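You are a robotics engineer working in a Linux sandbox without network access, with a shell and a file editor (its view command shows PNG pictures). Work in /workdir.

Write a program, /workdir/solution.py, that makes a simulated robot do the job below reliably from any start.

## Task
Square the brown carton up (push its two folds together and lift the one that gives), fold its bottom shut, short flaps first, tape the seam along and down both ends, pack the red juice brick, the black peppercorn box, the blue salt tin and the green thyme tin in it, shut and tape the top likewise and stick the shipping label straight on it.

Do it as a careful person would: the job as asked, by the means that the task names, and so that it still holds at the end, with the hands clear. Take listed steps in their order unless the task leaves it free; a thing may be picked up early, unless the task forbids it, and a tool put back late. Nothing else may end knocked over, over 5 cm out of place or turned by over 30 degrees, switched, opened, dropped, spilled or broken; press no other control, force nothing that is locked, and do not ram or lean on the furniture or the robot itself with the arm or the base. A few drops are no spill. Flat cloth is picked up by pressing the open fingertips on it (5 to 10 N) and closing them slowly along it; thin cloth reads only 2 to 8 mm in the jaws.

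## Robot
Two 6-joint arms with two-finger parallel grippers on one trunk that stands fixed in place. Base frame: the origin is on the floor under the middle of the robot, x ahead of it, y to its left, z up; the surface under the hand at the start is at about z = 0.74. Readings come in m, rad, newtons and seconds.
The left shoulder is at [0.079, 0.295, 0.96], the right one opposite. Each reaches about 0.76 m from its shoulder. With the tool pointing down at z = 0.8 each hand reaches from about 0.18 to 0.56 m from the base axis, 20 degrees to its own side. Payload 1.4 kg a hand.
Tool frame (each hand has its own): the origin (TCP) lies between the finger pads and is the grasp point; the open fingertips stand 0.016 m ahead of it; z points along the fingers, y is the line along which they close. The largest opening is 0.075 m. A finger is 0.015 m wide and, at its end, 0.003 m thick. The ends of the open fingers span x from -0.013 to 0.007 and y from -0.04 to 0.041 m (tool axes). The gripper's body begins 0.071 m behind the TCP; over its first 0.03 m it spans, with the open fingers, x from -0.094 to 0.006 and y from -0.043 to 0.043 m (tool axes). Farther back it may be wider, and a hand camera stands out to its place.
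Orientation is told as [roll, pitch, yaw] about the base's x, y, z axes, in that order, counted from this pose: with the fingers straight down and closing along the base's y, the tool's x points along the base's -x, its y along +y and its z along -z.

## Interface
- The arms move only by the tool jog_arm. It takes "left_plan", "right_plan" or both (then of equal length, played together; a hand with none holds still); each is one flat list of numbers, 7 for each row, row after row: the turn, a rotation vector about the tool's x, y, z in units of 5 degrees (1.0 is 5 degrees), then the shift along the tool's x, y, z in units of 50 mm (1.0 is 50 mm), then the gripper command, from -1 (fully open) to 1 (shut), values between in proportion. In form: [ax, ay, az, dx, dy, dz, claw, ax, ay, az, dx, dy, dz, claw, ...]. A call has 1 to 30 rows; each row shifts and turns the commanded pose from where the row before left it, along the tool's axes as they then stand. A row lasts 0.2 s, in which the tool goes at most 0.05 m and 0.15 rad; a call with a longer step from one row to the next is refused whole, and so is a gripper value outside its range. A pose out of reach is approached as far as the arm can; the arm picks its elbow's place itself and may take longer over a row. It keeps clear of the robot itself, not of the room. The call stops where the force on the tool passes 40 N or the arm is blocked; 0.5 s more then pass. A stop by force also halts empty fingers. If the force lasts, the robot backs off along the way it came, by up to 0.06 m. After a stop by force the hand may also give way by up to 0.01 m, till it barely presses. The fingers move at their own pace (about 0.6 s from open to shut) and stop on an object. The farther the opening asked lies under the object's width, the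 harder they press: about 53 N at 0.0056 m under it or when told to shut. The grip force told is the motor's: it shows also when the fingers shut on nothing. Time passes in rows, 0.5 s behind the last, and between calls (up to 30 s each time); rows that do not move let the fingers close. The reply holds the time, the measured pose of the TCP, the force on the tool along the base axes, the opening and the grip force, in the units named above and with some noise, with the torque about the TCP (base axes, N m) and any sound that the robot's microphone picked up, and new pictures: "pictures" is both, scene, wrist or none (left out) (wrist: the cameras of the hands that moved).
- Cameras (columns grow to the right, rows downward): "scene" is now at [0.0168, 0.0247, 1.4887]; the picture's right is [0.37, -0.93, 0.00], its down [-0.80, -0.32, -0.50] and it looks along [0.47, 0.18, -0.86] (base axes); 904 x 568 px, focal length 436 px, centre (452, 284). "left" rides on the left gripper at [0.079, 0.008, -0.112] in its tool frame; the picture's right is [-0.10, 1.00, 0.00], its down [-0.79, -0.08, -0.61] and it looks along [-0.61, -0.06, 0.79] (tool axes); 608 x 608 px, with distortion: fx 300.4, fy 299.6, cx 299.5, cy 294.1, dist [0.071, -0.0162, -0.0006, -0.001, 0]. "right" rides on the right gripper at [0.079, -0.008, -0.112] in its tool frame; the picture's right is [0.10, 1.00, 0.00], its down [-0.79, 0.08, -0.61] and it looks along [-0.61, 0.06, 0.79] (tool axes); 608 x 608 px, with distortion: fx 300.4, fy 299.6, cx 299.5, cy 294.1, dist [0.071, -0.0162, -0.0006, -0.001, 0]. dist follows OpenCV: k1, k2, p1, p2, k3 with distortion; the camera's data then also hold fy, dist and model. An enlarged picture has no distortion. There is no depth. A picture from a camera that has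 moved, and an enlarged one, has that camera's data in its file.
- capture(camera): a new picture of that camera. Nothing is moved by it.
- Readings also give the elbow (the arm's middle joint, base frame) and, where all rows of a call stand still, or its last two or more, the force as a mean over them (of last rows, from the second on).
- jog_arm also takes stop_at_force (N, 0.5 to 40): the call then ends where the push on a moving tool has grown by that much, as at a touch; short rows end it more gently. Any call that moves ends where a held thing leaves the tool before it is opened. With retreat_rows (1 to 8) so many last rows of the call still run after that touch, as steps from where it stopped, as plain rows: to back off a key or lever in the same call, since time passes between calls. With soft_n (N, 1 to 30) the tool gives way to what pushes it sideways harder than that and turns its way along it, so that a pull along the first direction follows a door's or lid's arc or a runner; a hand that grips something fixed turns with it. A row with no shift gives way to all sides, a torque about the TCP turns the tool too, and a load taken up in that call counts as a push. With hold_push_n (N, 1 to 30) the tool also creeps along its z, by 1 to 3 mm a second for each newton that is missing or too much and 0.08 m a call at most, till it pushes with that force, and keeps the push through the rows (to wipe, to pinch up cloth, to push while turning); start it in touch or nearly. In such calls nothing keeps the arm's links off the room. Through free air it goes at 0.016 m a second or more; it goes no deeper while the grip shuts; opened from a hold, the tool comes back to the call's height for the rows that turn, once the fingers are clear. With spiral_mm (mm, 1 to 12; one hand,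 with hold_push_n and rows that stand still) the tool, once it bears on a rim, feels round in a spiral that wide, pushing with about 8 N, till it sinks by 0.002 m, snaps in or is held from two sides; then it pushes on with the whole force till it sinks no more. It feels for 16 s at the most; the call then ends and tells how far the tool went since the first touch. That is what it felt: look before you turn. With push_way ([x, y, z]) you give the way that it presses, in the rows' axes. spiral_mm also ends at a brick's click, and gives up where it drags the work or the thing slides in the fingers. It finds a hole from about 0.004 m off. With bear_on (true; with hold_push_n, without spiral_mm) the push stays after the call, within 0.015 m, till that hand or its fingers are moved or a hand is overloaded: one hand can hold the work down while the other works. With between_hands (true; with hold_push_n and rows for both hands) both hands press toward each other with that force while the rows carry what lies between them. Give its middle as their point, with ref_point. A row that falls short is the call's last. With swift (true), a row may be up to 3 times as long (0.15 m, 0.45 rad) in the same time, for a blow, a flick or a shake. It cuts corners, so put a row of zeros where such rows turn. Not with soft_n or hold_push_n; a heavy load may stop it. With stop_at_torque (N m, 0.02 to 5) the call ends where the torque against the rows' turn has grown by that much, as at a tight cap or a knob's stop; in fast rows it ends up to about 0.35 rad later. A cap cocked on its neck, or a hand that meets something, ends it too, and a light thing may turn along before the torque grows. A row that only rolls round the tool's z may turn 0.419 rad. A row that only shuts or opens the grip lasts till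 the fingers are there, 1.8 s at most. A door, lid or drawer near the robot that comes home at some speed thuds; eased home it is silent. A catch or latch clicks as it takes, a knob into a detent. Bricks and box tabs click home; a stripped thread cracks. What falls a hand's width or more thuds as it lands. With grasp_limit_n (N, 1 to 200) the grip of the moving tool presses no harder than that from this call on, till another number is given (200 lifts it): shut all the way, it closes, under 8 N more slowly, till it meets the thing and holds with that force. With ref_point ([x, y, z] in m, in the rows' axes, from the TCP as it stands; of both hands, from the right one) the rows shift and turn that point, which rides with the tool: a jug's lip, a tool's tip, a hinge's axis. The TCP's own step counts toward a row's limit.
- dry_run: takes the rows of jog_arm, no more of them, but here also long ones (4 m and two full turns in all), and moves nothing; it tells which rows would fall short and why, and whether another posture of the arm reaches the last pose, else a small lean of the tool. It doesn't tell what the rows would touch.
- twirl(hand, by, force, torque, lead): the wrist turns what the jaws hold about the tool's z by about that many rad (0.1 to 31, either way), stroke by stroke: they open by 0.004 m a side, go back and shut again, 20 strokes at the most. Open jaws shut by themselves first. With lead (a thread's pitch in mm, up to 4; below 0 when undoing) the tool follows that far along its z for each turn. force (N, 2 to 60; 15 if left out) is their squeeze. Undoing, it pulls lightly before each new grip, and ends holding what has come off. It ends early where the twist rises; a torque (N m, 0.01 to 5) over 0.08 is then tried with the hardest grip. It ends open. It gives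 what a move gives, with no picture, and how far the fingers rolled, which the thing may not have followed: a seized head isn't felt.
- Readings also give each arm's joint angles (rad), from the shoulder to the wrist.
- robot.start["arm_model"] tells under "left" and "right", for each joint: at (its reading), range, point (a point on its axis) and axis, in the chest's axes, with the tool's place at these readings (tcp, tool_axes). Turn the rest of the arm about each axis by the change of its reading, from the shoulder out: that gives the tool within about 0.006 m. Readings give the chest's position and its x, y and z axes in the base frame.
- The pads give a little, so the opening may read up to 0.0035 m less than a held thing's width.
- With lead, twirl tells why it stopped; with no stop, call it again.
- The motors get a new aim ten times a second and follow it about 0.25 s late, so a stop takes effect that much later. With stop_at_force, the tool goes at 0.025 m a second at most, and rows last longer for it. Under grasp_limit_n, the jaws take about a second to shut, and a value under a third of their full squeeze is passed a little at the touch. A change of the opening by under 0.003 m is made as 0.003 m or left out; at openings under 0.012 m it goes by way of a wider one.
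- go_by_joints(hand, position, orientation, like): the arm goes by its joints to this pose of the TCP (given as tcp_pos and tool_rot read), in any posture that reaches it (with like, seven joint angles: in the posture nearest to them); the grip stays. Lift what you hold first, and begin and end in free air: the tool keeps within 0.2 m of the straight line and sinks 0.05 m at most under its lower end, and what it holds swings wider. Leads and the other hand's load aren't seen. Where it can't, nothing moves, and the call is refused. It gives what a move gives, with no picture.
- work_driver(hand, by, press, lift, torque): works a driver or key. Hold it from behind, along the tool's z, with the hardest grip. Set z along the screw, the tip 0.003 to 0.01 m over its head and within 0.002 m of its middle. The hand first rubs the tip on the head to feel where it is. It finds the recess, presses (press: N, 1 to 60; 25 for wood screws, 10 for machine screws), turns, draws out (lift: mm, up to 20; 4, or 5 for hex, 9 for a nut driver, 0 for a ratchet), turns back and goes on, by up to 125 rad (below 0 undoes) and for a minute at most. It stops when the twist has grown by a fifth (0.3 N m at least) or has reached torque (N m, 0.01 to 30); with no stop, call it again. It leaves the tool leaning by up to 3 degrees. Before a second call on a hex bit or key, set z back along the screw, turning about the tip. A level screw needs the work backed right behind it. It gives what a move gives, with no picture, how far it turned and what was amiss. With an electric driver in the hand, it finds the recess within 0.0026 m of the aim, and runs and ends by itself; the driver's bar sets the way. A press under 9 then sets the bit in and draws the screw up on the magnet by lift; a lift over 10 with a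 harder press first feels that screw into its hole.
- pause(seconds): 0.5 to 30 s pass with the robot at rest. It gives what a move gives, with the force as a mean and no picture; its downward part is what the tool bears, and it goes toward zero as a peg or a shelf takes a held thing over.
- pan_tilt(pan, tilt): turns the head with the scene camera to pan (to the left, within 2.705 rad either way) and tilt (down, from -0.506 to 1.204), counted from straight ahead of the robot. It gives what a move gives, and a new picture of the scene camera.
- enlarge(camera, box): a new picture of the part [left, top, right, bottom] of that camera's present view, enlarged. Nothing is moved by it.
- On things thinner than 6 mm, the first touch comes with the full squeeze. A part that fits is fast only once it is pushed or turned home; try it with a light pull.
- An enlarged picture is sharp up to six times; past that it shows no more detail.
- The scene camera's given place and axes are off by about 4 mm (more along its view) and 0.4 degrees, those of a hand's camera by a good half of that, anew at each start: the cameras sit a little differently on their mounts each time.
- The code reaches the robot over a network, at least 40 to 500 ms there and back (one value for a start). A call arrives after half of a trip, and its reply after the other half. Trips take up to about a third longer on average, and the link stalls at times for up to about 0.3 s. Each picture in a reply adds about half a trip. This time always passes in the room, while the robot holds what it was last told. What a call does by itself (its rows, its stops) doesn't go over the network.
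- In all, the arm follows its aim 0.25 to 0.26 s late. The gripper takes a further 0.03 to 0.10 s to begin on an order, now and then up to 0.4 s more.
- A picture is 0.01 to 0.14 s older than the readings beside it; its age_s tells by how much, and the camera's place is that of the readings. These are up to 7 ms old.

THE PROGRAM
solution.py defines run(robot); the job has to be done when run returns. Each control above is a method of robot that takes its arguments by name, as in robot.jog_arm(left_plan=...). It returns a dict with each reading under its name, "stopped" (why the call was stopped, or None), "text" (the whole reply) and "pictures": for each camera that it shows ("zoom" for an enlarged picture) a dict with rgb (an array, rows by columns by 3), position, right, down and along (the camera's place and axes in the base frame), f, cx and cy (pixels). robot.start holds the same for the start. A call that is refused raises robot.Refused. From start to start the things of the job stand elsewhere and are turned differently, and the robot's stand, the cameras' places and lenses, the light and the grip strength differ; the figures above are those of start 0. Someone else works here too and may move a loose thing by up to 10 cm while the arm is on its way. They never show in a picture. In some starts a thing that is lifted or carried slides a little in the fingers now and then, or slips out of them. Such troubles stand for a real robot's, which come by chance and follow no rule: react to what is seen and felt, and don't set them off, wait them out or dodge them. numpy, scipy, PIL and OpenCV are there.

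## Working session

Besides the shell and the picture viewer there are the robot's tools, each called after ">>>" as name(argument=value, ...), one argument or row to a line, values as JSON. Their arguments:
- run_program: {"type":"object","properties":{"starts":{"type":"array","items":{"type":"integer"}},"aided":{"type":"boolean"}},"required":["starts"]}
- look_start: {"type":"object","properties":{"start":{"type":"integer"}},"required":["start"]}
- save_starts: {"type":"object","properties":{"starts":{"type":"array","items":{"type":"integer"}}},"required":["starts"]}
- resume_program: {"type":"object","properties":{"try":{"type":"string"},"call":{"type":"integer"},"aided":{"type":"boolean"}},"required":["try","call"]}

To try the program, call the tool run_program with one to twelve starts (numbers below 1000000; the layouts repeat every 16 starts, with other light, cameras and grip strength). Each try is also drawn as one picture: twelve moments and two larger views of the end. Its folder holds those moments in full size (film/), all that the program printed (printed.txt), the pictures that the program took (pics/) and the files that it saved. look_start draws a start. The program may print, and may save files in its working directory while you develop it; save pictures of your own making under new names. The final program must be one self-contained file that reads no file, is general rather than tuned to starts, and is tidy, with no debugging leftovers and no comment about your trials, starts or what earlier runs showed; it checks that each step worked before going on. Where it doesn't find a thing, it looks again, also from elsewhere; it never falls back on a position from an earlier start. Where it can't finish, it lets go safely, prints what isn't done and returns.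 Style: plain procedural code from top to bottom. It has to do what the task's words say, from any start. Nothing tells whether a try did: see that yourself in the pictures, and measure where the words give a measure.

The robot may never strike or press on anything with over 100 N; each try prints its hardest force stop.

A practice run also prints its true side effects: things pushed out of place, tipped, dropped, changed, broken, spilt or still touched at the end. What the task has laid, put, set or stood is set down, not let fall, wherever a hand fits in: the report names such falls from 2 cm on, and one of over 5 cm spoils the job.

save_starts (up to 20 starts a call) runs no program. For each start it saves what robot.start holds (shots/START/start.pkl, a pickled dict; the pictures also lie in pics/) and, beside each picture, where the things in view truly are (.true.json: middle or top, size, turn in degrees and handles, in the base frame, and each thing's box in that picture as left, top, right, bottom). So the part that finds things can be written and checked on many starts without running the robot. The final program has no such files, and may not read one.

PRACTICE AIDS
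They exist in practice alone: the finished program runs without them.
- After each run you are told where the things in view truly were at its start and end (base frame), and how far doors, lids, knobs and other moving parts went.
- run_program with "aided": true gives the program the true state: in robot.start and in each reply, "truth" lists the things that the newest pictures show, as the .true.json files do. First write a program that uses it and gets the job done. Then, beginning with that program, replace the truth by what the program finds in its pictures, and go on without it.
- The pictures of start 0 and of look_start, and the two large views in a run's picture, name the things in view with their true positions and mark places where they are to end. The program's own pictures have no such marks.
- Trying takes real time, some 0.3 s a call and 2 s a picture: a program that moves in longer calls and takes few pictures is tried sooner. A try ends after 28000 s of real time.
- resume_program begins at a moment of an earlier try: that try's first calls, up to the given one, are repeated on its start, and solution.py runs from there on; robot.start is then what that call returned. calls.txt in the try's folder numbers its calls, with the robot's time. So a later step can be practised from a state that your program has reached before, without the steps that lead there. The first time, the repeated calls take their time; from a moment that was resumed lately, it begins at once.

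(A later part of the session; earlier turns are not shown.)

```bash
cd /workdir && cat src/c_find.py
```

```text
# ---- the things, and where they are
LENGTH, WIDTH, HEIGHT, FLAP, BOARD = 0.21, 0.15, 0.106, 0.0755, 0.0035
LABEL = V(0.114, 0.076)
ITEMS = {'red juice brick': V(0.085, 0.048, 0.036), 'blue salt tin': V(0.052, 0.052, 0.04), 'green thyme tin': V(0.046, 0.046, 0.038), 'black peppercorn box': V(0.068, 0.044, 0.03)}
def offset(*p): return frame(np.eye(3), p)
def panels(K, skew=np.pi / 2, flaps=np.zeros((2, 4))):
    """The carton's boards as boxes: 4 walls (front, left, back, right), their bottom flaps, their top flaps."""
    d = V(-np.cos(skew), np.sin(skew), 0) * WIDTH / 2
    ring = [-X * LENGTH / 2 - d, X * LENGTH / 2 - d, X * LENGTH / 2 + d, -X * LENGTH / 2 + d]
    walls, lids = [], [[], []]
    for i in range(4):
        p, q = ring[i], ring[(i + 1) % 4]; u = unit(q - p); out = V(u[1], -u[0], 0); mid = (p + q + out * BOARD) / 2; h = HEIGHT / 2 - 0.004 * (i % 2)
        walls.append(box(K @ frame(np.transpose([u, Z, out]), mid), norm(q - p), 2 * h, BOARD))
        for end, up in enumerate((-1, 1)):
            c, s = np.cos(flaps[end][i]), np.sin(flaps[end][i]); v = c * up * Z - s * out
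            lids[end].append(box(K @ frame(np.transpose([u, v, c * up * out + s * Z]), mid + up * h * Z + v * FLAP / 2), norm(q - p) - 0.006, FLAP, BOARD))
    return walls + lids[0] + lids[1]
def lying(C, skew):
    """The frame of the carton lying on its front wall. C is that wall's frame: x toward the top flaps, y toward the left fold."""
    R = C[:3, [1, 2, 0]]
    return frame(R, C[:3, 3] + BOARD * Z + R @ V(-np.cos(skew), np.sin(skew), 0) * WIDTH / 2)
TOP = box(offset(0, 0, -0.012), 0.7, 0.95, 0.024)
LEAFLET = box(frame(ry(-60 * D), (0.076, 0, 0.132)), 0.305, 0.42, 0.003)
ROLL, HANDLE = box(offset(0.0345, 0.0075, 0), 0.108, 0.108, 0.048), box(offset(-0.089, -0.017, 0), 0.125, 0.019, 0.028)
SHEET = box(offset(0, -WIDTH / 2, 0.005), HEIGHT + 2 * FLAP, LENGTH + WIDTH, 0.01)
# For each kind: its colour, its height, its plates to scan for, its bodies, the turns to try, its obstacles.
KINDS = {'table': ('grey', 0, [TOP], solids([TOP]), np.arange(-60, 61, 2.5), [box(offset(0, 0, -0.1), 4, 4, 0.2), box(offset(0, 0.625, 0), 4, 0.3, 4), box(offset(0.5, 0, 0), 0.3, 4, 4), box(offset(0, -1.005, 0), 0.7, 1, 0.085)]),
         'leaflet': ('white', 0, [LEAFLET], solids([LEAFLET]), np.arange(-30, 31, 5), [LEAFLET, box(offset(0.14, 0, 0.08), 0.1, 0.42, 0.16)]),
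         'label': ('white', 0.075, [box(np.eye(4), *LABEL, 0)], solids([box(np.eye(4), *LABEL, 0.0005)]), np.arange(-60, 61, 8), [box(offset(0.026, 0, -0.0375), 0.118, 0.12, 0.075), box(offset(-0.045, 0, 0), 0.024, 0.1, 0.004)]),
         'gun': ('brown', 0.029, [ROLL, HANDLE], solids([ROLL], CYLINDER) + solids([HANDLE]), np.arange(0, 360, 6),
                 [box(offset(0.0345, 0.0075, 0), 0.11, 0.11, 0.058), box(offset(0.12, -0.03, 0), 0.07, 0.065, 0.058), box(offset(-0.09, -0.017, 0), 0.13, 0.024, 0.034)]),
         'carton': ('brown', 0, [SHEET], solids(panels(lying(np.eye(4), 2 * D), 2 * D)), np.arange(-90, 90, 4), [SHEET])}
def item_kinds(name):
    """The ways in which an item can rest on the table, the upright one first."""
    colour, size = name.split()[0], ITEMS[name]; round_ = name.endswith('tin')
    for R in (np.eye(3), rx(90 * D), ry(90 * D))[:3 - round_]:
        whole = box(np.eye(4), *np.abs(R @ size)); turns = [0] if round_ and R[2, 2] > 0.5 else np.arange(0, 180, 15)
        yield colour, whole[1][2], [whole], solids([box(frame(R, 0 * Z), *size)], CYLINDER if round_ else CORNERS), np.array(turns), [whole]
def set_thing(name, T, kind=None):
    S['at'][name] = T; S['kind'][name] = kind = kind or S['kind'][name]; S['things'][name] = [(T @ B, half) for B, half in kind[5]]
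def slots_show(pics, C):
    """How dark the slots between the flat carton's flaps are, if it lies in this frame."""
    lines = at(C, np.array([[(x * side, LENGTH / 2 - WIDTH + y, 0.012) for y in np.arange(-0.012, 0.0121, 0.001)] for x in np.arange(0.065, 0.12, 0.005) for side in (1, -1)]))
    light = np.vstack([sample(np.where(pic['hidden'], np.nan, tone(pic, 'white')), pixel(pic, lines), np.nan) for pic in pics])
    return np.nansum(np.median(light, 1) - light.min(1)) / max(np.isfinite(light).all(1).sum(), 1)
def without_others(name, pics):
    """These pictures with the other things hidden that stand up from the table."""
    others = [b for n in S['at'] if n not in (name, 'table') for b in solids(S['things'][n])]
    return [dict(pic, hidden=pic['hidden'] | paint(pic, others)) for pic in pics]
def kinds(name): return list(item_kinds(name)) if name in ITEMS else [KINDS[name]]
def likely(kind, pics, T, half):
    """The few frames in this rectangle where a thing of this kind is most likely to be, and how far off they may be."""
    colour, height, plates, _, turns, _ = kind; margin = np.clip(max(half[1] for _, half in plates) / 8, 0.009, 0.02)
    return scan(pics, colour, plates, spread_over(frame(T[:3, :3], V(*T[:2, 3], TABLE + height)), half, margin), turns * D + heading(T[:3, 0]), margin), margin
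def find(name, pics, T, half):
    """Search this rectangle for a thing: its frame, the share of its outline that is seen to fit, and its kind."""
    best = None, 0, None; pics = without_others(name, pics); half_turn = frame(rz(np.pi), -WIDTH * Y)
    for kind in kinds(name):
        frames, margin = likely(kind, pics, T, half)
        for G, slack in itertools.product(frames + [G @ half_turn for G in frames if name == 'carton'], (1.3 * margin, 2.2 * margin)):
            G, share = refine(pics, kind[0], kind[3], G, slack)
            if share > best[1] + 0.2 * (kind is not best[2]) and (name != 'carton' or slots_show(pics, G) > slots_show(pics, G @ half_turn)): best = G, share, kind
    return best
def views(hand, point, near, far, count=100000):
    """Free postures in which the hand's camera sees this point from between these distances."""
    Q = S['rng'].uniform(LOW + V(0.5, 0.7, 0.6, 0.1, 0.15, 0.1), HIGH - V(0.9, 0.6, 0.3, 0.1, 0.15, 0.1), (count, 6))
    T = fk(hand, Q) @ S['mount'][hand]; v = point - T[:, :3, 3]; d = norm(v); v = unit(v)
    ok = (d > near) & (d < far) & (dot(v, T[:, :3, 2]) > np.cos(26 * D)) & (v[:, 2] < -0.55) & (dot(v, T[:, :3, 1]) < 0.1)
    ok &= np.min([box_gap(S['things']['plate'][0], point - v * d[:, None] * t) for t in np.linspace(0.2, 1, 9)], 0) > 0.03; Q = Q[ok]
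    return Q[gap(hand, Q) > 0.05]
def look_at(point):
    """A picture of this point from the nearer hand's camera, clear of the fingers, or none."""
    hand = min(HANDS, key=lambda hand: norm(point - BASE[hand])); Q = views(hand, point, 0.25, 0.45)
    if not len(Q): return []
    T = fk(hand, Q) @ S['mount'][hand]; v = unit(point - T[:, :3, 3])
    travel(hand, Q[(norm(Q - S['aim'][hand]) * 0.1 + v[:, 2] + 1.5 * dot(v, T[:, :3, 1])).argmin()], 0.075, room=0.04)
    pic = look(hand); park(hand)
    return [pic]
def park(*hands):
    """Bring these hands, or both, out of the head's view of the table."""
    for hand in hands or HANDS:
        Q = np.array([(turn if hand == 'left' else -turn, back, 1.5, 1.25, 0, 0) for turn in (0.3, 0.15, 0, -0.15) for back in (-0.35, -0.55, -0.75)])
        q = Q[np.minimum(gap(hand, Q, skip=['arm']), 0.045).argmax() if 'table' in S['at'] else 7]
        if norm(q - S['aim'][hand]) > 0.05: travel(hand, q)
def looks(pics):
    """These pictures, then pictures with the head turned, then pictures of the table from the hands."""
    yield list(pics) or [look('scene')]
    park(); yield [turn_head(S['pan'] + turn, 1.1) for turn in (0.6, -0.6)] + [turn_head(S['pan'])]
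    for x, y in ((-0.15, -0.3), (-0.2, 0.3), (0.1, -0.1), (-0.2, 0), (0.1, 0.3)) * ('table' in S['at']):
        pics = look_at(at(S['at']['table'], x, y, 0))
        if pics: yield pics
def middle_of(name):
    """The middle of a thing, and how far it reaches from there."""
    P = np.vstack([at(T, points) for T, points in solids(S['things'][name])]); middle = (P.min(0) + P.max(0)) / 2
    return middle, norm(P - middle).max()
SEEN = {'table': 0.45, 'leaflet': 0.35, 'carton': 0.4, 'label': 0.7, 'gun': 0.75}
def hunt(name, pics=()):
    """Search for a thing all over the table; a small one is made sure of in a close-up."""
    T, half = (S['at']['table'], TOP[1]) if name != 'table' and 'table' in S['at'] else (place(0.45, -0.15, 0), V(0.35, 0.4))
    for pics in looks(pics):
        for G in likely(kinds(name)[0], without_others(name, pics), T, half)[0] if name in (*ITEMS, 'gun') and 'q' not in pics[0] else [None]:
            G, share, kind = find(name, pics, T, half) if G is None else find(name, [close_up(G[:3, 3], 0.1 if name in ITEMS else 0.18)], G, V(0.036, 0.036))
            if 'q' in pics[0] and share > 0.3: G, share, kind = find(name, look_at(G[:3, 3]) or pics, G, V(0.08, 0.08))
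            P('  hunt', name, round(share, 2))  # dev
            if share > SEEN.get(name, 0.6):
                versus(name, G)  # dev
                return set_thing(name, G, kind)
    raise Failed('the %s is not to be seen' % name)
def check(name, pics, slack=0.012, part=0.85):
    """Fit a thing near its last place; gives whether it is still there."""
    colour, _, _, bodies, _, _ = S['kind'][name]; T, share = refine(without_others(name, pics), colour, bodies, S['at'][name], slack, part)
    if share > SEEN.get(name, 0.6): set_thing(name, T)
    versus(name, T, '%.2f' % share)  # dev
    draw(pics[0], [[(T @ B, p) for B, p in bodies]], 'fit_%03d_%s.jpg' % (S['n'], name.split()[0]))  # dev
    return share > SEEN.get(name, 0.6)
def locate(name):
    """Measure closely where a thing is, and search for it if it is not at its last place."""
    for _ in range(3):
        middle, size = middle_of(name)
        if check(name, [close_up(middle, size + 0.03)]): return
        pics = look_at(middle)
        if pics and check(name, pics, 0.025): return
        hunt(name)
    raise Failed('the %s cannot be made out' % name)
def calibrate_head():
    """Learn how the head's camera sits on its mount, from pictures of the flat carton with the head turned several ways."""
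    C = S['at']['carton']; middle = at(C, SHEET[0][:3, 3]); bodies = KINDS['carton'][3]; pics = []
    for turn, tilt in ((0.6, 1.0), (0, 0.75), (-0.6, 1.0), (0, 1.2)):
        turn_head(heading(middle) + turn, tilt); pics.append(close_up(middle, 0.2))
    spread = np.r_[[0.35 * D] * 3, 0.003, 0.003, 0.005, 0.02, 0.02, 0.1]
    x, share = fit_outline(pics, 'brown', lambda x: [(slid(C, x[6:]) @ B, points) for B, points in bodies], np.zeros(9), spread, (24, 12, 6, 4, 4), lambda x, pic: pic['told'] @ nudge(x[:6]))
    if share > 0.5: S['head'] = x[:6]; set_thing('carton', slid(C, x[6:]))
    P('head', round(share, 2), np.round(x[:3] / D, 2), np.round(x[3:6] * 1e3, 1))  # dev
    turn_head(S['pan'])
    return share > 0.5
ARM_SPREAD = np.r_[V(1, 1, 1, 2.5, 2.5, 2.5) * D, [0.07] * 6, [0.6 * D] * 3, [0.006] * 3, [0.25 * D] * 3, [0.002] * 3]
def calibrate(hand, count=14):
    """Learn where the arm truly stands, from pictures of the flat carton that its camera takes in many postures."""
    C = S['at']['carton']; bodies = [(C @ B, points) for B, points in KINDS['carton'][3]]; mount = S['mount'][hand]
    Q = views(hand, at(C, SHEET[0][:3, 3]), 0.27, 0.42, 300000); stops, pics = list(Q[:1]), []
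    while len(stops) < min(count, len(Q)): stops.append(Q[np.min([norm((Q - q) * V(2, 2, 2, 1, 1, 0.7)) for q in stops], 0).argmax()])
    while stops:
        travel(hand, stops.pop(np.argmin([norm(q - S['aim'][hand]) for q in stops])), 0.075, room=0.04); pics.append(look(hand))
    park(hand)
    x, share = fit_outline(pics, 'brown', lambda x: bodies, np.zeros(24), ARM_SPREAD, (40, 40, 24, 12, 6, 4), lambda x, pic: links(hand, pic['q'], x)[0] @ mount @ nudge(x[18:]))
    P('calibrated', hand, len(Q), round(share, 2), np.round(x[:6] / D, 1), np.round(x[6:12], 2), np.round(x[12:15] / D, 1), np.round(x[15:18] * 1e3))  # dev
    if share > 0.5: S['fix'][hand] = x
    return share > 0.5
def survey():
    """Find the table and all that is on it, and learn the cameras' and the arms' errors."""
    S['pan'] = 0; S['things']['unseen'] = [box(offset(0, 0, TABLE), 3, 3, 0.08)]; park()
    hunt('carton', [turn_head(pan) for pan in (0.5, -0.6, 0)]); S['pan'] = heading(S['at']['carton'][:3, 3]) / 2
    if not any(calibrate_head() or hunt('carton') for _ in range(3)): raise Failed('the head does not agree with its camera')
    pics = [turn_head(S['pan'] + turn) for turn in (0.5, -0.5, 0)]
    for name in ('table', 'leaflet', 'label'): hunt(name, pics)
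    for hand in HANDS:
        for attempt in range(3):
            locate('carton'); before = S['at']['carton']; good = calibrate(hand); locate('carton')
            if good and norm((S['at']['carton'] - before)[:3, 3]) < 0.005: break
        else: raise Failed('the %s arm does not agree with its camera' % hand)
    for name in ('gun', *ITEMS): hunt(name)
    del S['things']['unseen']; S['home'] = dict(S['at']); set_carton(lying(S['at']['carton'], 2 * D), 2 * D, np.zeros((2, 4)))
```

```bash
cd /workdir && cat src/d_square.py src/e_gun.py src/z_dev.py x21.py
```

```text
# ---- measuring the carton; its frame K is in its middle, with x toward the left wall and z toward the top
def carton_boxes(): return panels(S['K'], S['skew'], S['flaps'])
def set_carton(K, skew, flaps):
    S.update(K=K, skew=skew, flaps=np.array(flaps, float)); S['things']['carton'] = carton_boxes()
def stages(states):
    """The carton's boards, each with a frame for every one of these states."""
    return [(np.array([b[0] for b in same]), same[0][1]) for same in zip(*[panels(*state) for state in states])]
def resting(K, skew, flaps):
    """The carton's frame, moved up or down till its lowest corner is on the table."""
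    return shifted(K, (TABLE - min(at(T, CORNERS * half)[:, 2].min() for T, half in panels(K, skew, flaps))) * Z)
def sheet():
    """The frame of the lying carton's front wall."""
    K = S['K']
    return place(*at(K, V(np.cos(S['skew']), -np.sin(S['skew']), 0) * WIDTH / 2)[:2], heading(K[:3, 2]))
def fit_carton(pic, K, skew, flaps):
    """The carton's state near this frame that best fits the picture, and the share of its outline that does."""
    def state(x):
        a, T = S['skew'] + x[3], slid(K, x)
        if abs(K[2, 1]) > 0.7: T[2, 3] = TABLE + BOARD + np.sin(a) * WIDTH / 2
        return T, a, S['flaps'] + x[4:].reshape(2, 4)
    spread = np.r_[0.02, 0.02, 10 * D, skew * D, np.broadcast_to(flaps, (2, 4)).ravel() * D]
    fits = [fit_outline([pic], 'brown', lambda x: solids(panels(*state(x))), V(0, 0, 0, s * skew * D, *[0] * 8), spread, (48, 32, 16, 8, 5), part=0.6) for s in (0, -1, 1)[:1 + 2 * (skew > 2)]]
    x, share = max(fits, key=lambda f: f[1])
    return state(x), share
def measure(skew=1, flaps=1):
    """Look at the carton, and fit its place, its skew and its flaps, these within about so many degrees of what is expected."""
    park(); K = S['K']; pic = close_up(K[:3, 3], 0.22); state, share = fit_carton(pic, K, skew, flaps)
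    if share < 0.6:
        wide = close_up(K[:3, 3], 0.4); bodies = solids(panels(np.eye(4), S['skew'], S['flaps']))
        K = max((refine([wide], 'brown', bodies, slid(K, x), 0.035) for x in itertools.product(V(0, -0.07, 0.07), V(0, -0.07, 0.07), V(0, -25, 25) * D)), key=lambda f: f[1])[0]
        pic = close_up(K[:3, 3], 0.22); state, share = max((state, share), fit_carton(pic, K, skew, flaps), key=lambda f: f[1])
    if share > 0.45: set_carton(*state)
    report('measured %.2f' % share, pic)  # dev
    return share > 0.6
def let_go():
    """Take the force off the empty hands, open them a little, and draw them back the way that has most room."""
    for hand in HANDS:
        if S['held'][hand] is not None or norm(tip(hand) - S['K'][:3, 3]) > 0.3 and tip(hand)[2] > TABLE + 0.15: continue
        play({hand: [joints(hand)]}, widths={hand: max(S['width'][hand], min(opening(hand) + 0.012, 0.075))}); T = pose(hand)
        options = ways(lambda back, up: [shifted(T, d * unit(up * Z - back * T[:3, 2] + 1e-6)) for d in (0.03, 0.06)], (1, 0), (0.3, 1, 0))
        go(hand, *pick(hand, np.eye(4), options)[0], speed=0.06)
def persist(step, done, tries=3):
    """Do a step till the check after it holds."""
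    trouble = 'its check failed'
    for _ in range(tries):
        P('STEP', step.__name__, S['n'], round(S['last']['t']))  # dev
        try: step()
        except Failed as error:
            trouble = str(error)
            P('TROUBLE', trouble)  # dev
            let_go()
        if done(): return
    raise Failed(trouble)
def best(*rated):
    """The ways among these that all can be gone."""
    if min(r[1] for r in rated) < -0.7: raise Failed('the hands cannot reach that')
    return rated
# ---- squaring the carton up
def sheet_room(C):
    """The room round the flat carton in this frame, which has to stay on the table."""
    return min(clearance([(C @ SHEET[0], SHEET[1])]), inside(at(C, SHEET[0][:3, 3])) - 0.05)
def sheet_path(C, goal):
    """Frames on the flat carton's way to a goal: straight, or with its turn made at a spot that has room for it."""
    a, b = C @ SHEET[0], goal @ SHEET[0]; need = min(sheet_room(C), 0.012) - 0.002
    def path(spot):
        stops = [a, b] if spot is None else [a, frame(a[:3, :3], spot), frame(b[:3, :3], spot), b]
        count = lambda u, v: int(max(norm(u[:3, 3] - v[:3, 3]) / 0.02, norm(logm(u[:3, :3].T @ v[:3, :3])) / 0.1)) + 2
        return [C] + [between(u, v, t) @ inv(SHEET[0]) for u, v in zip(stops, stops[1:]) for t in np.linspace(0, 1, count(u, v))[1:]]
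    spots = spread_over(a, V(0.24, 0.24), 0.03); prices = norm(spots - a[:3, 3]) + norm(spots - b[:3, 3])
    spot, rating = search(lambda p: (1 + (sheet_room(T) - need) / 0.01 for T in path(p)[::-1]), [None, *spots], np.r_[0, prices])
    return path(spot), rating
def dragging_ways(path):
    """For each hand, the best way for its open fingertips to ride on the flat carton through these frames."""
    frames = np.array([path[0], *path, path[-1]]); heights = [0.05] + [0.011] * len(path) + [0.05]; other = None
    spots = [V(x, y, 0) for x in (-0.09, 0, 0.09) for y in (0.065, -0.03, -0.12, -0.21)]; left = lambda p: at(path[len(path) // 2], p)[1]
    for hand in ('right', 'left'):
        spots = sorted(spots, key=left, reverse=hand == 'left'); turn = -heading(frames[len(path) // 2][:3, 0]) / D
        options = ways(lambda p, lean, toward: [tool(lean, turn + toward, 180, *p[:2], z) for z in heights], spots[:6], (0, 14), (40,) if hand == 'right' else (-40,))
        W, rating = pick(hand, frames, options, 0.015, width=0.05, touch=['table'], skip=['carton'] + ['arm'] * (other is None), other=other)
        other = ik(hand, W[::2])[0]
        yield W, rating
def drag(path):
    """Drag the flat carton along this path under both hands' fingertips, as far as they can follow it."""
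    count, rating = search(lambda n: (r for _, r in dragging_ways(path[:n])), range(len(path), 1, -1), np.linspace(0, 1, len(path) - 1))
    riders = {hand: W for hand, (W, rating) in zip(('right', 'left'), best(*dragging_ways(path[:count])))}
    for hand, W in riders.items(): travel(hand, W[0], 0.05)
    for hand, W in riders.items(): servo(hand, shifted(W[1], 0.012 * Z))
    play({hand: bear(hand, W[1], -6 * Z) for hand, W in riders.items()}, 0.05)
    play({hand: bear(hand, W[2:-1], -6 * Z + 2.5 * unit(np.diff(W[1:-1, :3, 3], axis=0) + 1e-6)) for hand, W in riders.items()}, 0.05)
    loc(path[count - 1], 'dragged')  # dev
    play({hand: bear(hand, W[-2:]) for hand, W in riders.items()}, 0.08)
    set_carton(lying(path[count - 1], S['skew']), S['skew'], S['flaps'])
def notch(angle, dip, toward, camera, x=0.0, width=0.032):
    """The pose in which the open fingertips straddle the lying carton's right fold when its walls stand at this angle."""
    dip = np.clip(angle + 22 * D, dip * D, 68 * D); T = tool(90 - dip / D, toward, camera, 0 * Z); a = max(angle, dip)
    fold = V(x, -LENGTH / 2 - WIDTH * np.cos(angle) - BOARD * np.sin(angle), BOARD + WIDTH * np.sin(angle) - BOARD * np.cos(angle))
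    deep = min(width * np.cos(dip) / np.sin(a), (fold[2] + 0.002) / np.sin(dip))
    return shifted(T, fold + deep * V(0, np.cos(a), -np.sin(a)) + np.sign(T[2, 1]) * T[:3, 1] * width / 2)
NOTCHES = (42, 48, 54, 60), (90, 80, 100, 70, 110), (90, -90)
SLIP = offset(0.022, 0.01, 0)
def opening_ways(C):
    """The left hand's way under the back flap, the right hand's onto the back wall, and its way up with the right fold."""
    spots = (-0.145, -0.13, 0.04), (-0.145, -0.13, 0), (-0.09, -0.13, 0.065), (-0.06, -0.07, 0.004)
    L, rating = pick('left', C, ways(lambda lean, toward: [tool(lean, toward, 90, *p) for p in spots], (44, 48), (0, -10, -20, 10)), 0.015, width=0, touch=['table'], skip=['arm', 'carton'])
    yield L, rating
    presses = ways(lambda toward, camera: [tool(30, toward, camera, -0.012, -0.165, z) for z in (0.05, 0.011)], (90, 75, 105), (120, 90, 150, 180))
    yield pick('right', C, presses, 0.015, width=0, touch=['table', 'carton'], other=bear('left', L[2:], 6 * C[:3, 0]))
    def lift(*how):
        arc = [notch(a * D, *how, -0.01, 0.025) for a in (10, 20, 30, 40, 50)]
        return [shifted(arc[0], V(0, -0.03, 0.06)), shifted(arc[0], V(0, -0.03, 0.003))] + arc
    yield pick('right', C, ways(lift, *NOTCHES), 0.012, width=0.025, touch=['table'], skip=['carton'], other=ik('left', L[3:])[0])
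def open_carton():
    """Raise the back flap, pin the front flap under it, and lift the right fold, so that the walls part."""
    C = sheet(); A = C[:3, :3]; (L, _), ((up, down), _), (arc, _) = best(*opening_ways(C)); R = L[0][:3, :3]
    spot = lambda *p: frame(R, at(C, *p))
    travel('right', up, 0); servo('right', shifted(down, 0.012 * Z)); push('right', down, -12 * Z)
    travel('left', L[0], 0); servo('left', spot(-0.145, -0.13, 0.015)); go('left', spot(-0.145, -0.13, -0.004), speed=0.05)
    loc(C, 'table')  # dev
    go('left', spot(-0.135, -0.13, -0.001), spot(-0.118, -0.13, -0.001), speed=0.025); anchor = tip('right')
    play({'left': bear('left', frame(R, tip('left')), 4 * A[:, 0]), 'right': bear('right', down, -14 * Z - 3 * A[:, 0])}, 0.06)
    moved = lambda: (tip('right') - anchor) * V(1, 1, 0); edge = at(inv(C), tip('left') - moved())
    loc(C, 'edge')  # dev
    for a in V(10, 20, 30, 42, 55) * D:
        servo('left', shifted(spot(edge[0] + FLAP * (1 - np.cos(a)) + 0.003, -0.13, edge[2] + FLAP * np.sin(a) + 0.003), moved()), limit=9)
        loc(C, 'flap')  # dev
    for p in ((-0.098, -0.1, 0.036), (-0.08, -0.07, 0.016), (-0.064, -0.07, 0.003)): servo('left', shifted(spot(*p), moved()), limit=7)
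    pin = frame(R, tip('left')); shift = moved(); push('left', pin, -8 * Z); push('left', pin, -16 * Z); go('right', shifted(pose('right'), 0.05 * Z))
    loc(C, 'pinned')  # dev
    low = -np.sign(R[2, 1]) * Y
    def wedge(width): push('left', shifted(pin, -R @ low * width / 2), -16 * Z, point=low * width / 2, widths={'left': width})
    for width in (0.02, 0.04, 0.06): wedge(width)
    loc(C, 'wedged')  # dev
    above, beside, *arc = [shifted(T, shift) for T in arc]
    travel('right', above, 0.025); go('right', beside, arc[0], speed=0.05)
    for T in arc[1:]:
        push('right', T, A @ V(0, 5, 4))
        loc(C, 'lift')  # dev
    wedge(0); go('right', arc[-2], arc[-3], shifted(arc[-3], A @ V(0, -0.045, 0)), shifted(arc[-3], A @ V(0, -0.06, 0.05)))
    push('left', pin, 0 * Z); go('left', shifted(pin, 0.015 * Z - 0.09 * R[:, 2] * V(1, 1, 0.6)))
    set_carton(lying(shifted(C @ SLIP, shift), 17 * D), 17 * D, turned(S['flaps'], 0, {2: -40 * D}))
def turned(flaps, end, angles):
    flaps = flaps.copy()
    for i, a in angles.items(): flaps[end, i] = a
    return flaps
UPRIGHT, FULL = 100 * D, 136 * D
def squeezing_angles(skew): return np.linspace(min(skew, 90 * D), UPRIGHT, int(max(UPRIGHT - skew, 0) / (13 * D)) + 2)
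def squeezing_ways(C, skew):
    """The best shift of the carton, and with it the left hand's way at the left fold and the right hand's with the right fold."""
    angles = squeezing_angles(skew); lean = lambda a: max(3, a / D - 50); y = LENGTH / 2 + 0.004
    stops = ways(lambda t, x: [tool(lean(skew), t, -90, x, y + 0.011 + z * np.tan(lean(skew) * D), z) for z in (0.06, 0)] + [tool(lean(a), t, -90, x, y, 0.001) for a in angles]
                 + [tool(lean(UPRIGHT), t, -90, x, y + 0.1, 0.12)], (-90, -75, -105, -60), (0, -0.015, -0.03))
    arc = [skew, *angles, *np.linspace(UPRIGHT + 6 * D, FULL, 4), *(FULL - V(15, 30, 44) * D)]
    folds = ways(lambda *how: [shifted(notch(skew, *how), V(0, -0.045, 0.04))] + [notch(a, *how) for a in arc], *NOTCHES)
    def plan(shift):
        G = C @ offset(*shift); frames = np.array([C, C] + [G] * (len(angles) + 1))
        yield G, min([clearance(panels(lying(G, a), a)) for a in (skew, 60 * D, UPRIGHT, FULL)] + [inside(at(G, CORNERS * V(0.06, 0.105, 0)))]) / 0.015
        yield pick('left', frames, stops, 0.015, width=0, touch=['table', 'carton'], skip=['arm'], carton=stages([(lying(T, a), a) for T, a in zip(frames, [skew, skew, *angles, UPRIGHT])]))
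        yield pick('right', np.array([*frames] + [G] * 6), folds, 0.012, width=0.032, touch=['table'], skip=['carton', 'arm'])
    shifts = np.array([(x, y, 0) for x in (0, -0.03, -0.06, 0.03) for y in np.arange(-0.13, 0.02, 0.026)])
    return list(plan(search(lambda s: (r for _, r in plan(s)), shifts, 2 * norm(shifts))[0]))
def bend_walls():
    """Push the two folds together, and press the walls on over so far that they spring back to square."""
    C = sheet(); A = C[:3, :3]; angles = squeezing_angles(S['skew'])
    (G, _), ((above, down, *stop, away), _), ((near, first, *arc), _) = best(*squeezing_ways(C, S['skew']))
    P('  shift', at(inv(C), G[:3, 3]))  # dev
    def squeeze(L, R, force, speed=0.08):
        across = L[:3, 3] - R[:3, 3]; F = force * unit(across)
        play({'left': bear('left', L, -F * V(1, 1, 0) - 3 * Z), 'right': bear('right', R, F)}, speed)
        loc(G, round(force, 1))  # dev
        return dot(tip('left') - tip('right') - across, unit(across))
    travel('left', above, 0); servo('left', shifted(down, 0.018 * Z)); push('left', down, -4 * Z)
    travel('right', near, 0.032); go('right', shifted(first, -0.03 * A[:, 1]), first, speed=0.06)
    squeeze(shifted(stop[0], (C - G)[:3, 3]), first, 4, 0.03); loose, more = squeeze(stop[0], arc[0], 5, 0.05), 0
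    for L, R, a in zip(stop[1:], arc[1:], angles[1:]):
        while squeeze(L, R, min(13, 30 * norm(L[:3, 3] - R[:3, 3]) / np.sin(a)) + more) - loose > 0.003 + 0.012 * np.sin(a):
            more += 2.5
            if more > 8: raise Failed('the walls do not give')
        more = max(0, more - 2.5); set_carton(lying(G, a / 2), a / 2, S['flaps'])
    arc = arc[len(stop):]
    play({'left': bear('left', stop[-1], -2 * A[:, 1]), 'right': bear('right', arc[0], A @ V(0, 2.5, -12))}, 0.08)
    go('left', shifted(stop[-1], A @ V(0, 0.02, 0.02)), away)
    for T, force in zip(arc[1:], (11, 10, 10, 4, 2, 0)):
        push('right', T, A @ V(0, 0.2, -1) * force)
        loc(G, np.round(at(inv(G), T[:3, 3]), 3))  # dev
    go('right', shifted(arc[-1], A @ V(0, -0.06, 0.05)))
    set_carton(lying(G, 90 * D), 90 * D, S['flaps'])
def opening_rating(C):
    yield sheet_room(C) / 0.012
    yield sheet_room(C @ SLIP) / 0.012
    yield from (r for _, r in opening_ways(C))
    yield from (r + 0.3 for _, r in squeezing_ways(C @ SLIP, 17 * D))
def opening_spot():
    """The best frame for the flat carton to be opened in, and its rating."""
    C = sheet(); spots = [C] + [place(*p) for p in itertools.product(np.arange(0.4, 0.55, 0.02), np.arange(-0.105, 0.13, 0.025), np.arange(-21, 22, 8) * D)]
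    return search(opening_rating, spots, [0] + [0.3 + norm((T - C)[:3, 3]) + 0.1 * norm(T[:3, 0] - C[:3, 0]) for T in spots[1:]])
def part_walls():
    """Drag the flat carton to where both hands can work on it, and open it there."""
    goal, rating = opening_spot()
    P('  opening spot', np.round(goal[:2, 3], 3), round(heading(goal[:3, 0]) / D), round(rating, 2))  # dev
    for _ in range(5):
        if min(opening_rating(sheet())) > min(rating, 0.8) - 0.3: return open_carton()
        drag(sheet_path(sheet(), goal)[0]); measure()
    raise Failed('the flat carton does not follow')
def square_up():
    loose = turned(np.ones((2, 4)), 0, {2: 20})
    measure(); persist(part_walls, lambda: measure(6, loose) and S['skew'] > 9 * D)
    mark('opened')  # dev
    persist(bend_walls, lambda: measure(12, loose / 2) and abs(S['skew'] - 90 * D) < 9 * D)
# ---- taking things, and the tape gun; its frame has x from the handle toward the roller, and z up where it lies
ROLLER, WEIGHT = V(0.1415, -0.0505, 0), V(0.02, -0.005, 0)
GUN_BALLS = np.array([(*(V(0.0345, 0.0075) + 0.027 * level(a * D)[:2]), 0, 0.035) for a in range(0, 360, 60)] + [(*ROLLER[:2], z, 0.013) for z in (-0.018, 0, 0.018)]
                     + [(0.128, -0.028, z, 0.007) for z in (-0.02, 0, 0.02)] + [(0.1, -0.025, -0.022, 0.012)] + [(x, -0.017, 0, 0.018) for x in (-0.14, -0.11, -0.08, -0.05)])
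def take(hand, name, grip, width, size, **kw):
    """Bring the open hand over a thing, make sure with its camera that the thing is there, and grip it where it is so thick."""
    travel(hand, shifted(S['at'][name] @ grip, 0.08 * Z), width)
    if not check(name, [look(hand)], 0.012, 0.35): raise Failed('the %s is not where it was' % name)
    T = S['at'][name] @ grip; servo(hand, shifted(T, 0.04 * Z)); go(hand, T, speed=0.06); servo(hand, T, limit=5)
    if tip(hand)[2] - T[2, 3] > 0.006: raise Failed('the hand does not get down on the %s' % name)
    jaws(hand, 0, **kw)
    if abs(opening(hand) - size) > 0.007: raise Failed('the %s is not in the hand' % name)
    del S['things'][name], S['at'][name]
    return T
# The hand's poses in the gun's frame; in the first, which is for taping, the camera is on the roller's side.
GRIPS = [tool(lean, 0, camera, -0.05, -0.017, 0) @ offset(0, 0, 0.018) for lean, camera in ((15, 0), (0, 180), (15, 180), (28, 180))]
def gun_reach(grip, *frames):
    options = ways(lambda: [shifted(grip, z * Z) for z in (0.08, 0)])
    return min(pick('right', G, options, 0.015, width=0.045, touch=['table'], skip=['gun', 'arm'])[1] for G in frames)
def take_gun(grip):
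    S['grip'] = grip; T = take('right', 'gun', grip, 0.055, 0.021)
    carry('right', inv(grip), GUN_BALLS); S['load']['right'] = 3.8 * Z, at(inv(grip), WEIGHT)
    go('right', shifted(T, 0.08 * Z))
    gun('lifted')  # dev
def put_gun(G):
    T = G @ S['grip']; travel('right', shifted(T, 0.08 * Z), speed=0.15); go('right', shifted(T, 0.015 * Z)); servo('right', shifted(T, 0.004 * Z))
    S['load']['right'] = None; go('right', T, speed=0.05); jaws('right', 0.045); carry('right', None, None); set_thing('gun', G); go('right', shifted(T, 0.08 * Z))
    gun('put')  # dev
def move_gun(G):
    """Lay the gun into this frame."""
    def carry_gun():
        take_gun(search(lambda grip: [gun_reach(grip, S['at']['gun'], G)], GRIPS, np.arange(4) * 0.02)[0]); put_gun(G)
    def there():
        park(); locate('gun')
        return norm((S['at']['gun'] - G)[:3, 3]) < 0.02 and norm((S['at']['gun'] - G)[:3, 0]) < 0.15
    persist(carry_gun, there)
def gun_spot():
    """A place for the gun that leaves room for the work, and from which it can be taken for taping."""
    home = S['at']['gun']; del S['things']['gun']; goal, rating = opening_spot()
    def rate(G):
        set_thing('gun', G); yield clearance(S['things']['gun'], 'gun') / 0.015
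        yield gun_reach(GRIPS[0], G)
        yield max(gun_reach(grip, home, G) for grip in GRIPS)
        yield from (r / max(rating, 0.3) for r in opening_rating(goal))
        yield sheet_path(sheet(), goal)[1]
    points = spread_over(S['at']['table'] @ offset(0, -0.15, 0.029), V(0.305, 0.28), 0.025)
    spots = [frame(rz(turn + heading(p - BASE['right'])), p) @ offset(*-WEIGHT) for p in points if norm(p - BASE['right']) < 0.6 for turn in V(65, 80, 95, 110, -65, -80, -95, -110) * D]
    G, rating = search(rate, spots, [0.5 - norm(at(T, GUN_BALLS[:, :3]) - V(0.45, -0.1, TABLE)).min() for T in spots]); set_thing('gun', home)
    P('  gun spot', np.round(G[:2, 3], 3), round(heading(G[:3, 0]) / D), round(rating, 2), 'opening', np.round(goal[:2, 3], 3), round(heading(goal[:3, 0]) / D))  # dev
    return G
def gun(tag):  # dev
    g=truth().get('red tape gun');G=pose('right')@inv(S['grip']);E=inv(G)
    P('   gun',tag,'off',(np.round(at(E,g['centre'])*1e3),round(g['yaw']-heading(G[:3,0])/D),g['tilt']) if g else None,'F',np.round(felt('right',at(inv(S['grip']),ROLLER)),1),'o',opening('right'))
# ---- practice only
WHICH = []
def why(hand, poses, enough, skip=(), force=None, **kw):
    q, m = ik(hand, np.array(poses)); names = list(S['things']) + ['arm']; out = {'reach': (round(m.min(), 2), int(m.argmin()), np.round(q[m.argmin()], 1).tolist())} if m.min() < enough * 10 else {}
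    for n in names + ['self']:
        g = gap(hand, q, skip=[k for k in names if k != n or k in skip], **kw)
        if g.min() < enough: out[n] = (round(g.min(), 3), int(g.argmin()))
    return str(out).replace('np.float64', '')
TR = {}
def truth():
    T = {t['name'].replace('brown carton ', ''): t for t in S['last'].get('truth', [])}; TR.update(T)
    return T
def show(tag=''):
    T = truth(); c = T.get('brown carton')
    P('   T', tag, (c['centre'], c['yaw'], c['tilt']) if c else None, ' '.join('%s:%.0f' % (''.join(w[0] for w in n.split()), t['now']) for n, t in sorted(T.items()) if abs(t.get('now', 0)) > 2 and n not in ('back wall',)))
def true_frame(name): return frame(rz(TR[name]['yaw'] * D), TR[name]['centre'])
MARKS = {}
def mark(name):
    MARKS[name] = pickle.dumps(({k: v for k, v in S.items() if k not in ('robot', 'last')}, TR)); P('MARK', name, S['n'])
    pickle.dump(MARKS, open('marks.pkl', 'wb'))
def restore():
    import base64, zlib
    if 'STATE' not in globals(): return None
    s, t = pickle.loads(zlib.decompress(base64.b64decode(STATE[1]))); S.update(s); TR.update(t); S['sent'] = s.get('sent', dict(s['aim']))
    return STATE[0]
import pickle
np.set_printoptions(suppress=True, precision=4, linewidth=200)
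LOG = []
def P(*a):
    if not LOG: LOG.append(open('log.txt', 'w'))
    print(*a, file=LOG[0], flush=True)
def loc(C,tag):
    show(tag);P('      ',*['%s %s %s'%(h[0],np.round(at(inv(C),tip(h)),3),np.round(C[:3,:3].T@felt(h),1)) for h in HANDS])
def draw(pic,solids,name):
    im=np.ascontiguousarray(pic['rgb'].astype(np.uint8)[:,:,::-1]);im[pic['hidden']>0,0]=140
    for group in solids:
        for u in outline(pic,group)[3]: cv2.circle(im,tuple(int(a) for a in u),1,(255,255,0),-1)
    cv2.imwrite(name,im)
def report(tag,pic=None):
    T,h=S['things']['carton'][0];c=truth().get('brown carton')
    P('  ==',tag,'front wall err',c and np.round((T[:3,3]-c['centre'])*1e3),'K',np.round(S['K'][:3,3],3),'long axis %.1f skew %.1f'%(heading(S['K'][:3,0])/D,S['skew']/D),np.round(S['flaps']/D).astype(int).tolist());show()
    if pic is not None: draw(pic,[solids(carton_boxes())],'fit_%03d.jpg'%S['n'])
def versus(name,T,tag=''):
    t=TR.get({'gun': 'red tape gun', 'label': 'shipping label', 'carton': 'brown carton'}.get(name, name))
    e=t and wrap(heading(T[:3,0])-t['yaw']*D-np.pi/2*(name in ('label','carton')))
    P('  at',name.split()[0],tag,np.round(T[:3,3],3),round(heading(T[:3,0])/D),*(('err',np.round((T[:3,3]-t['centre'])*1e3).astype(int),0 if 'tin' in name else round((wrap(2*e)/2 if name in ITEMS else e)/D,1)) if t else ()))
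def run(robot):
    begin(robot);truth();st=restore()
    try:
        if not st: survey();mark('surveyed');st='surveyed'
        if st=='surveyed': move_gun(gun_spot());mark('cleared');st='cleared'
        square_up();mark('squared')
    except Failed as e: P('FAILED',e)
```

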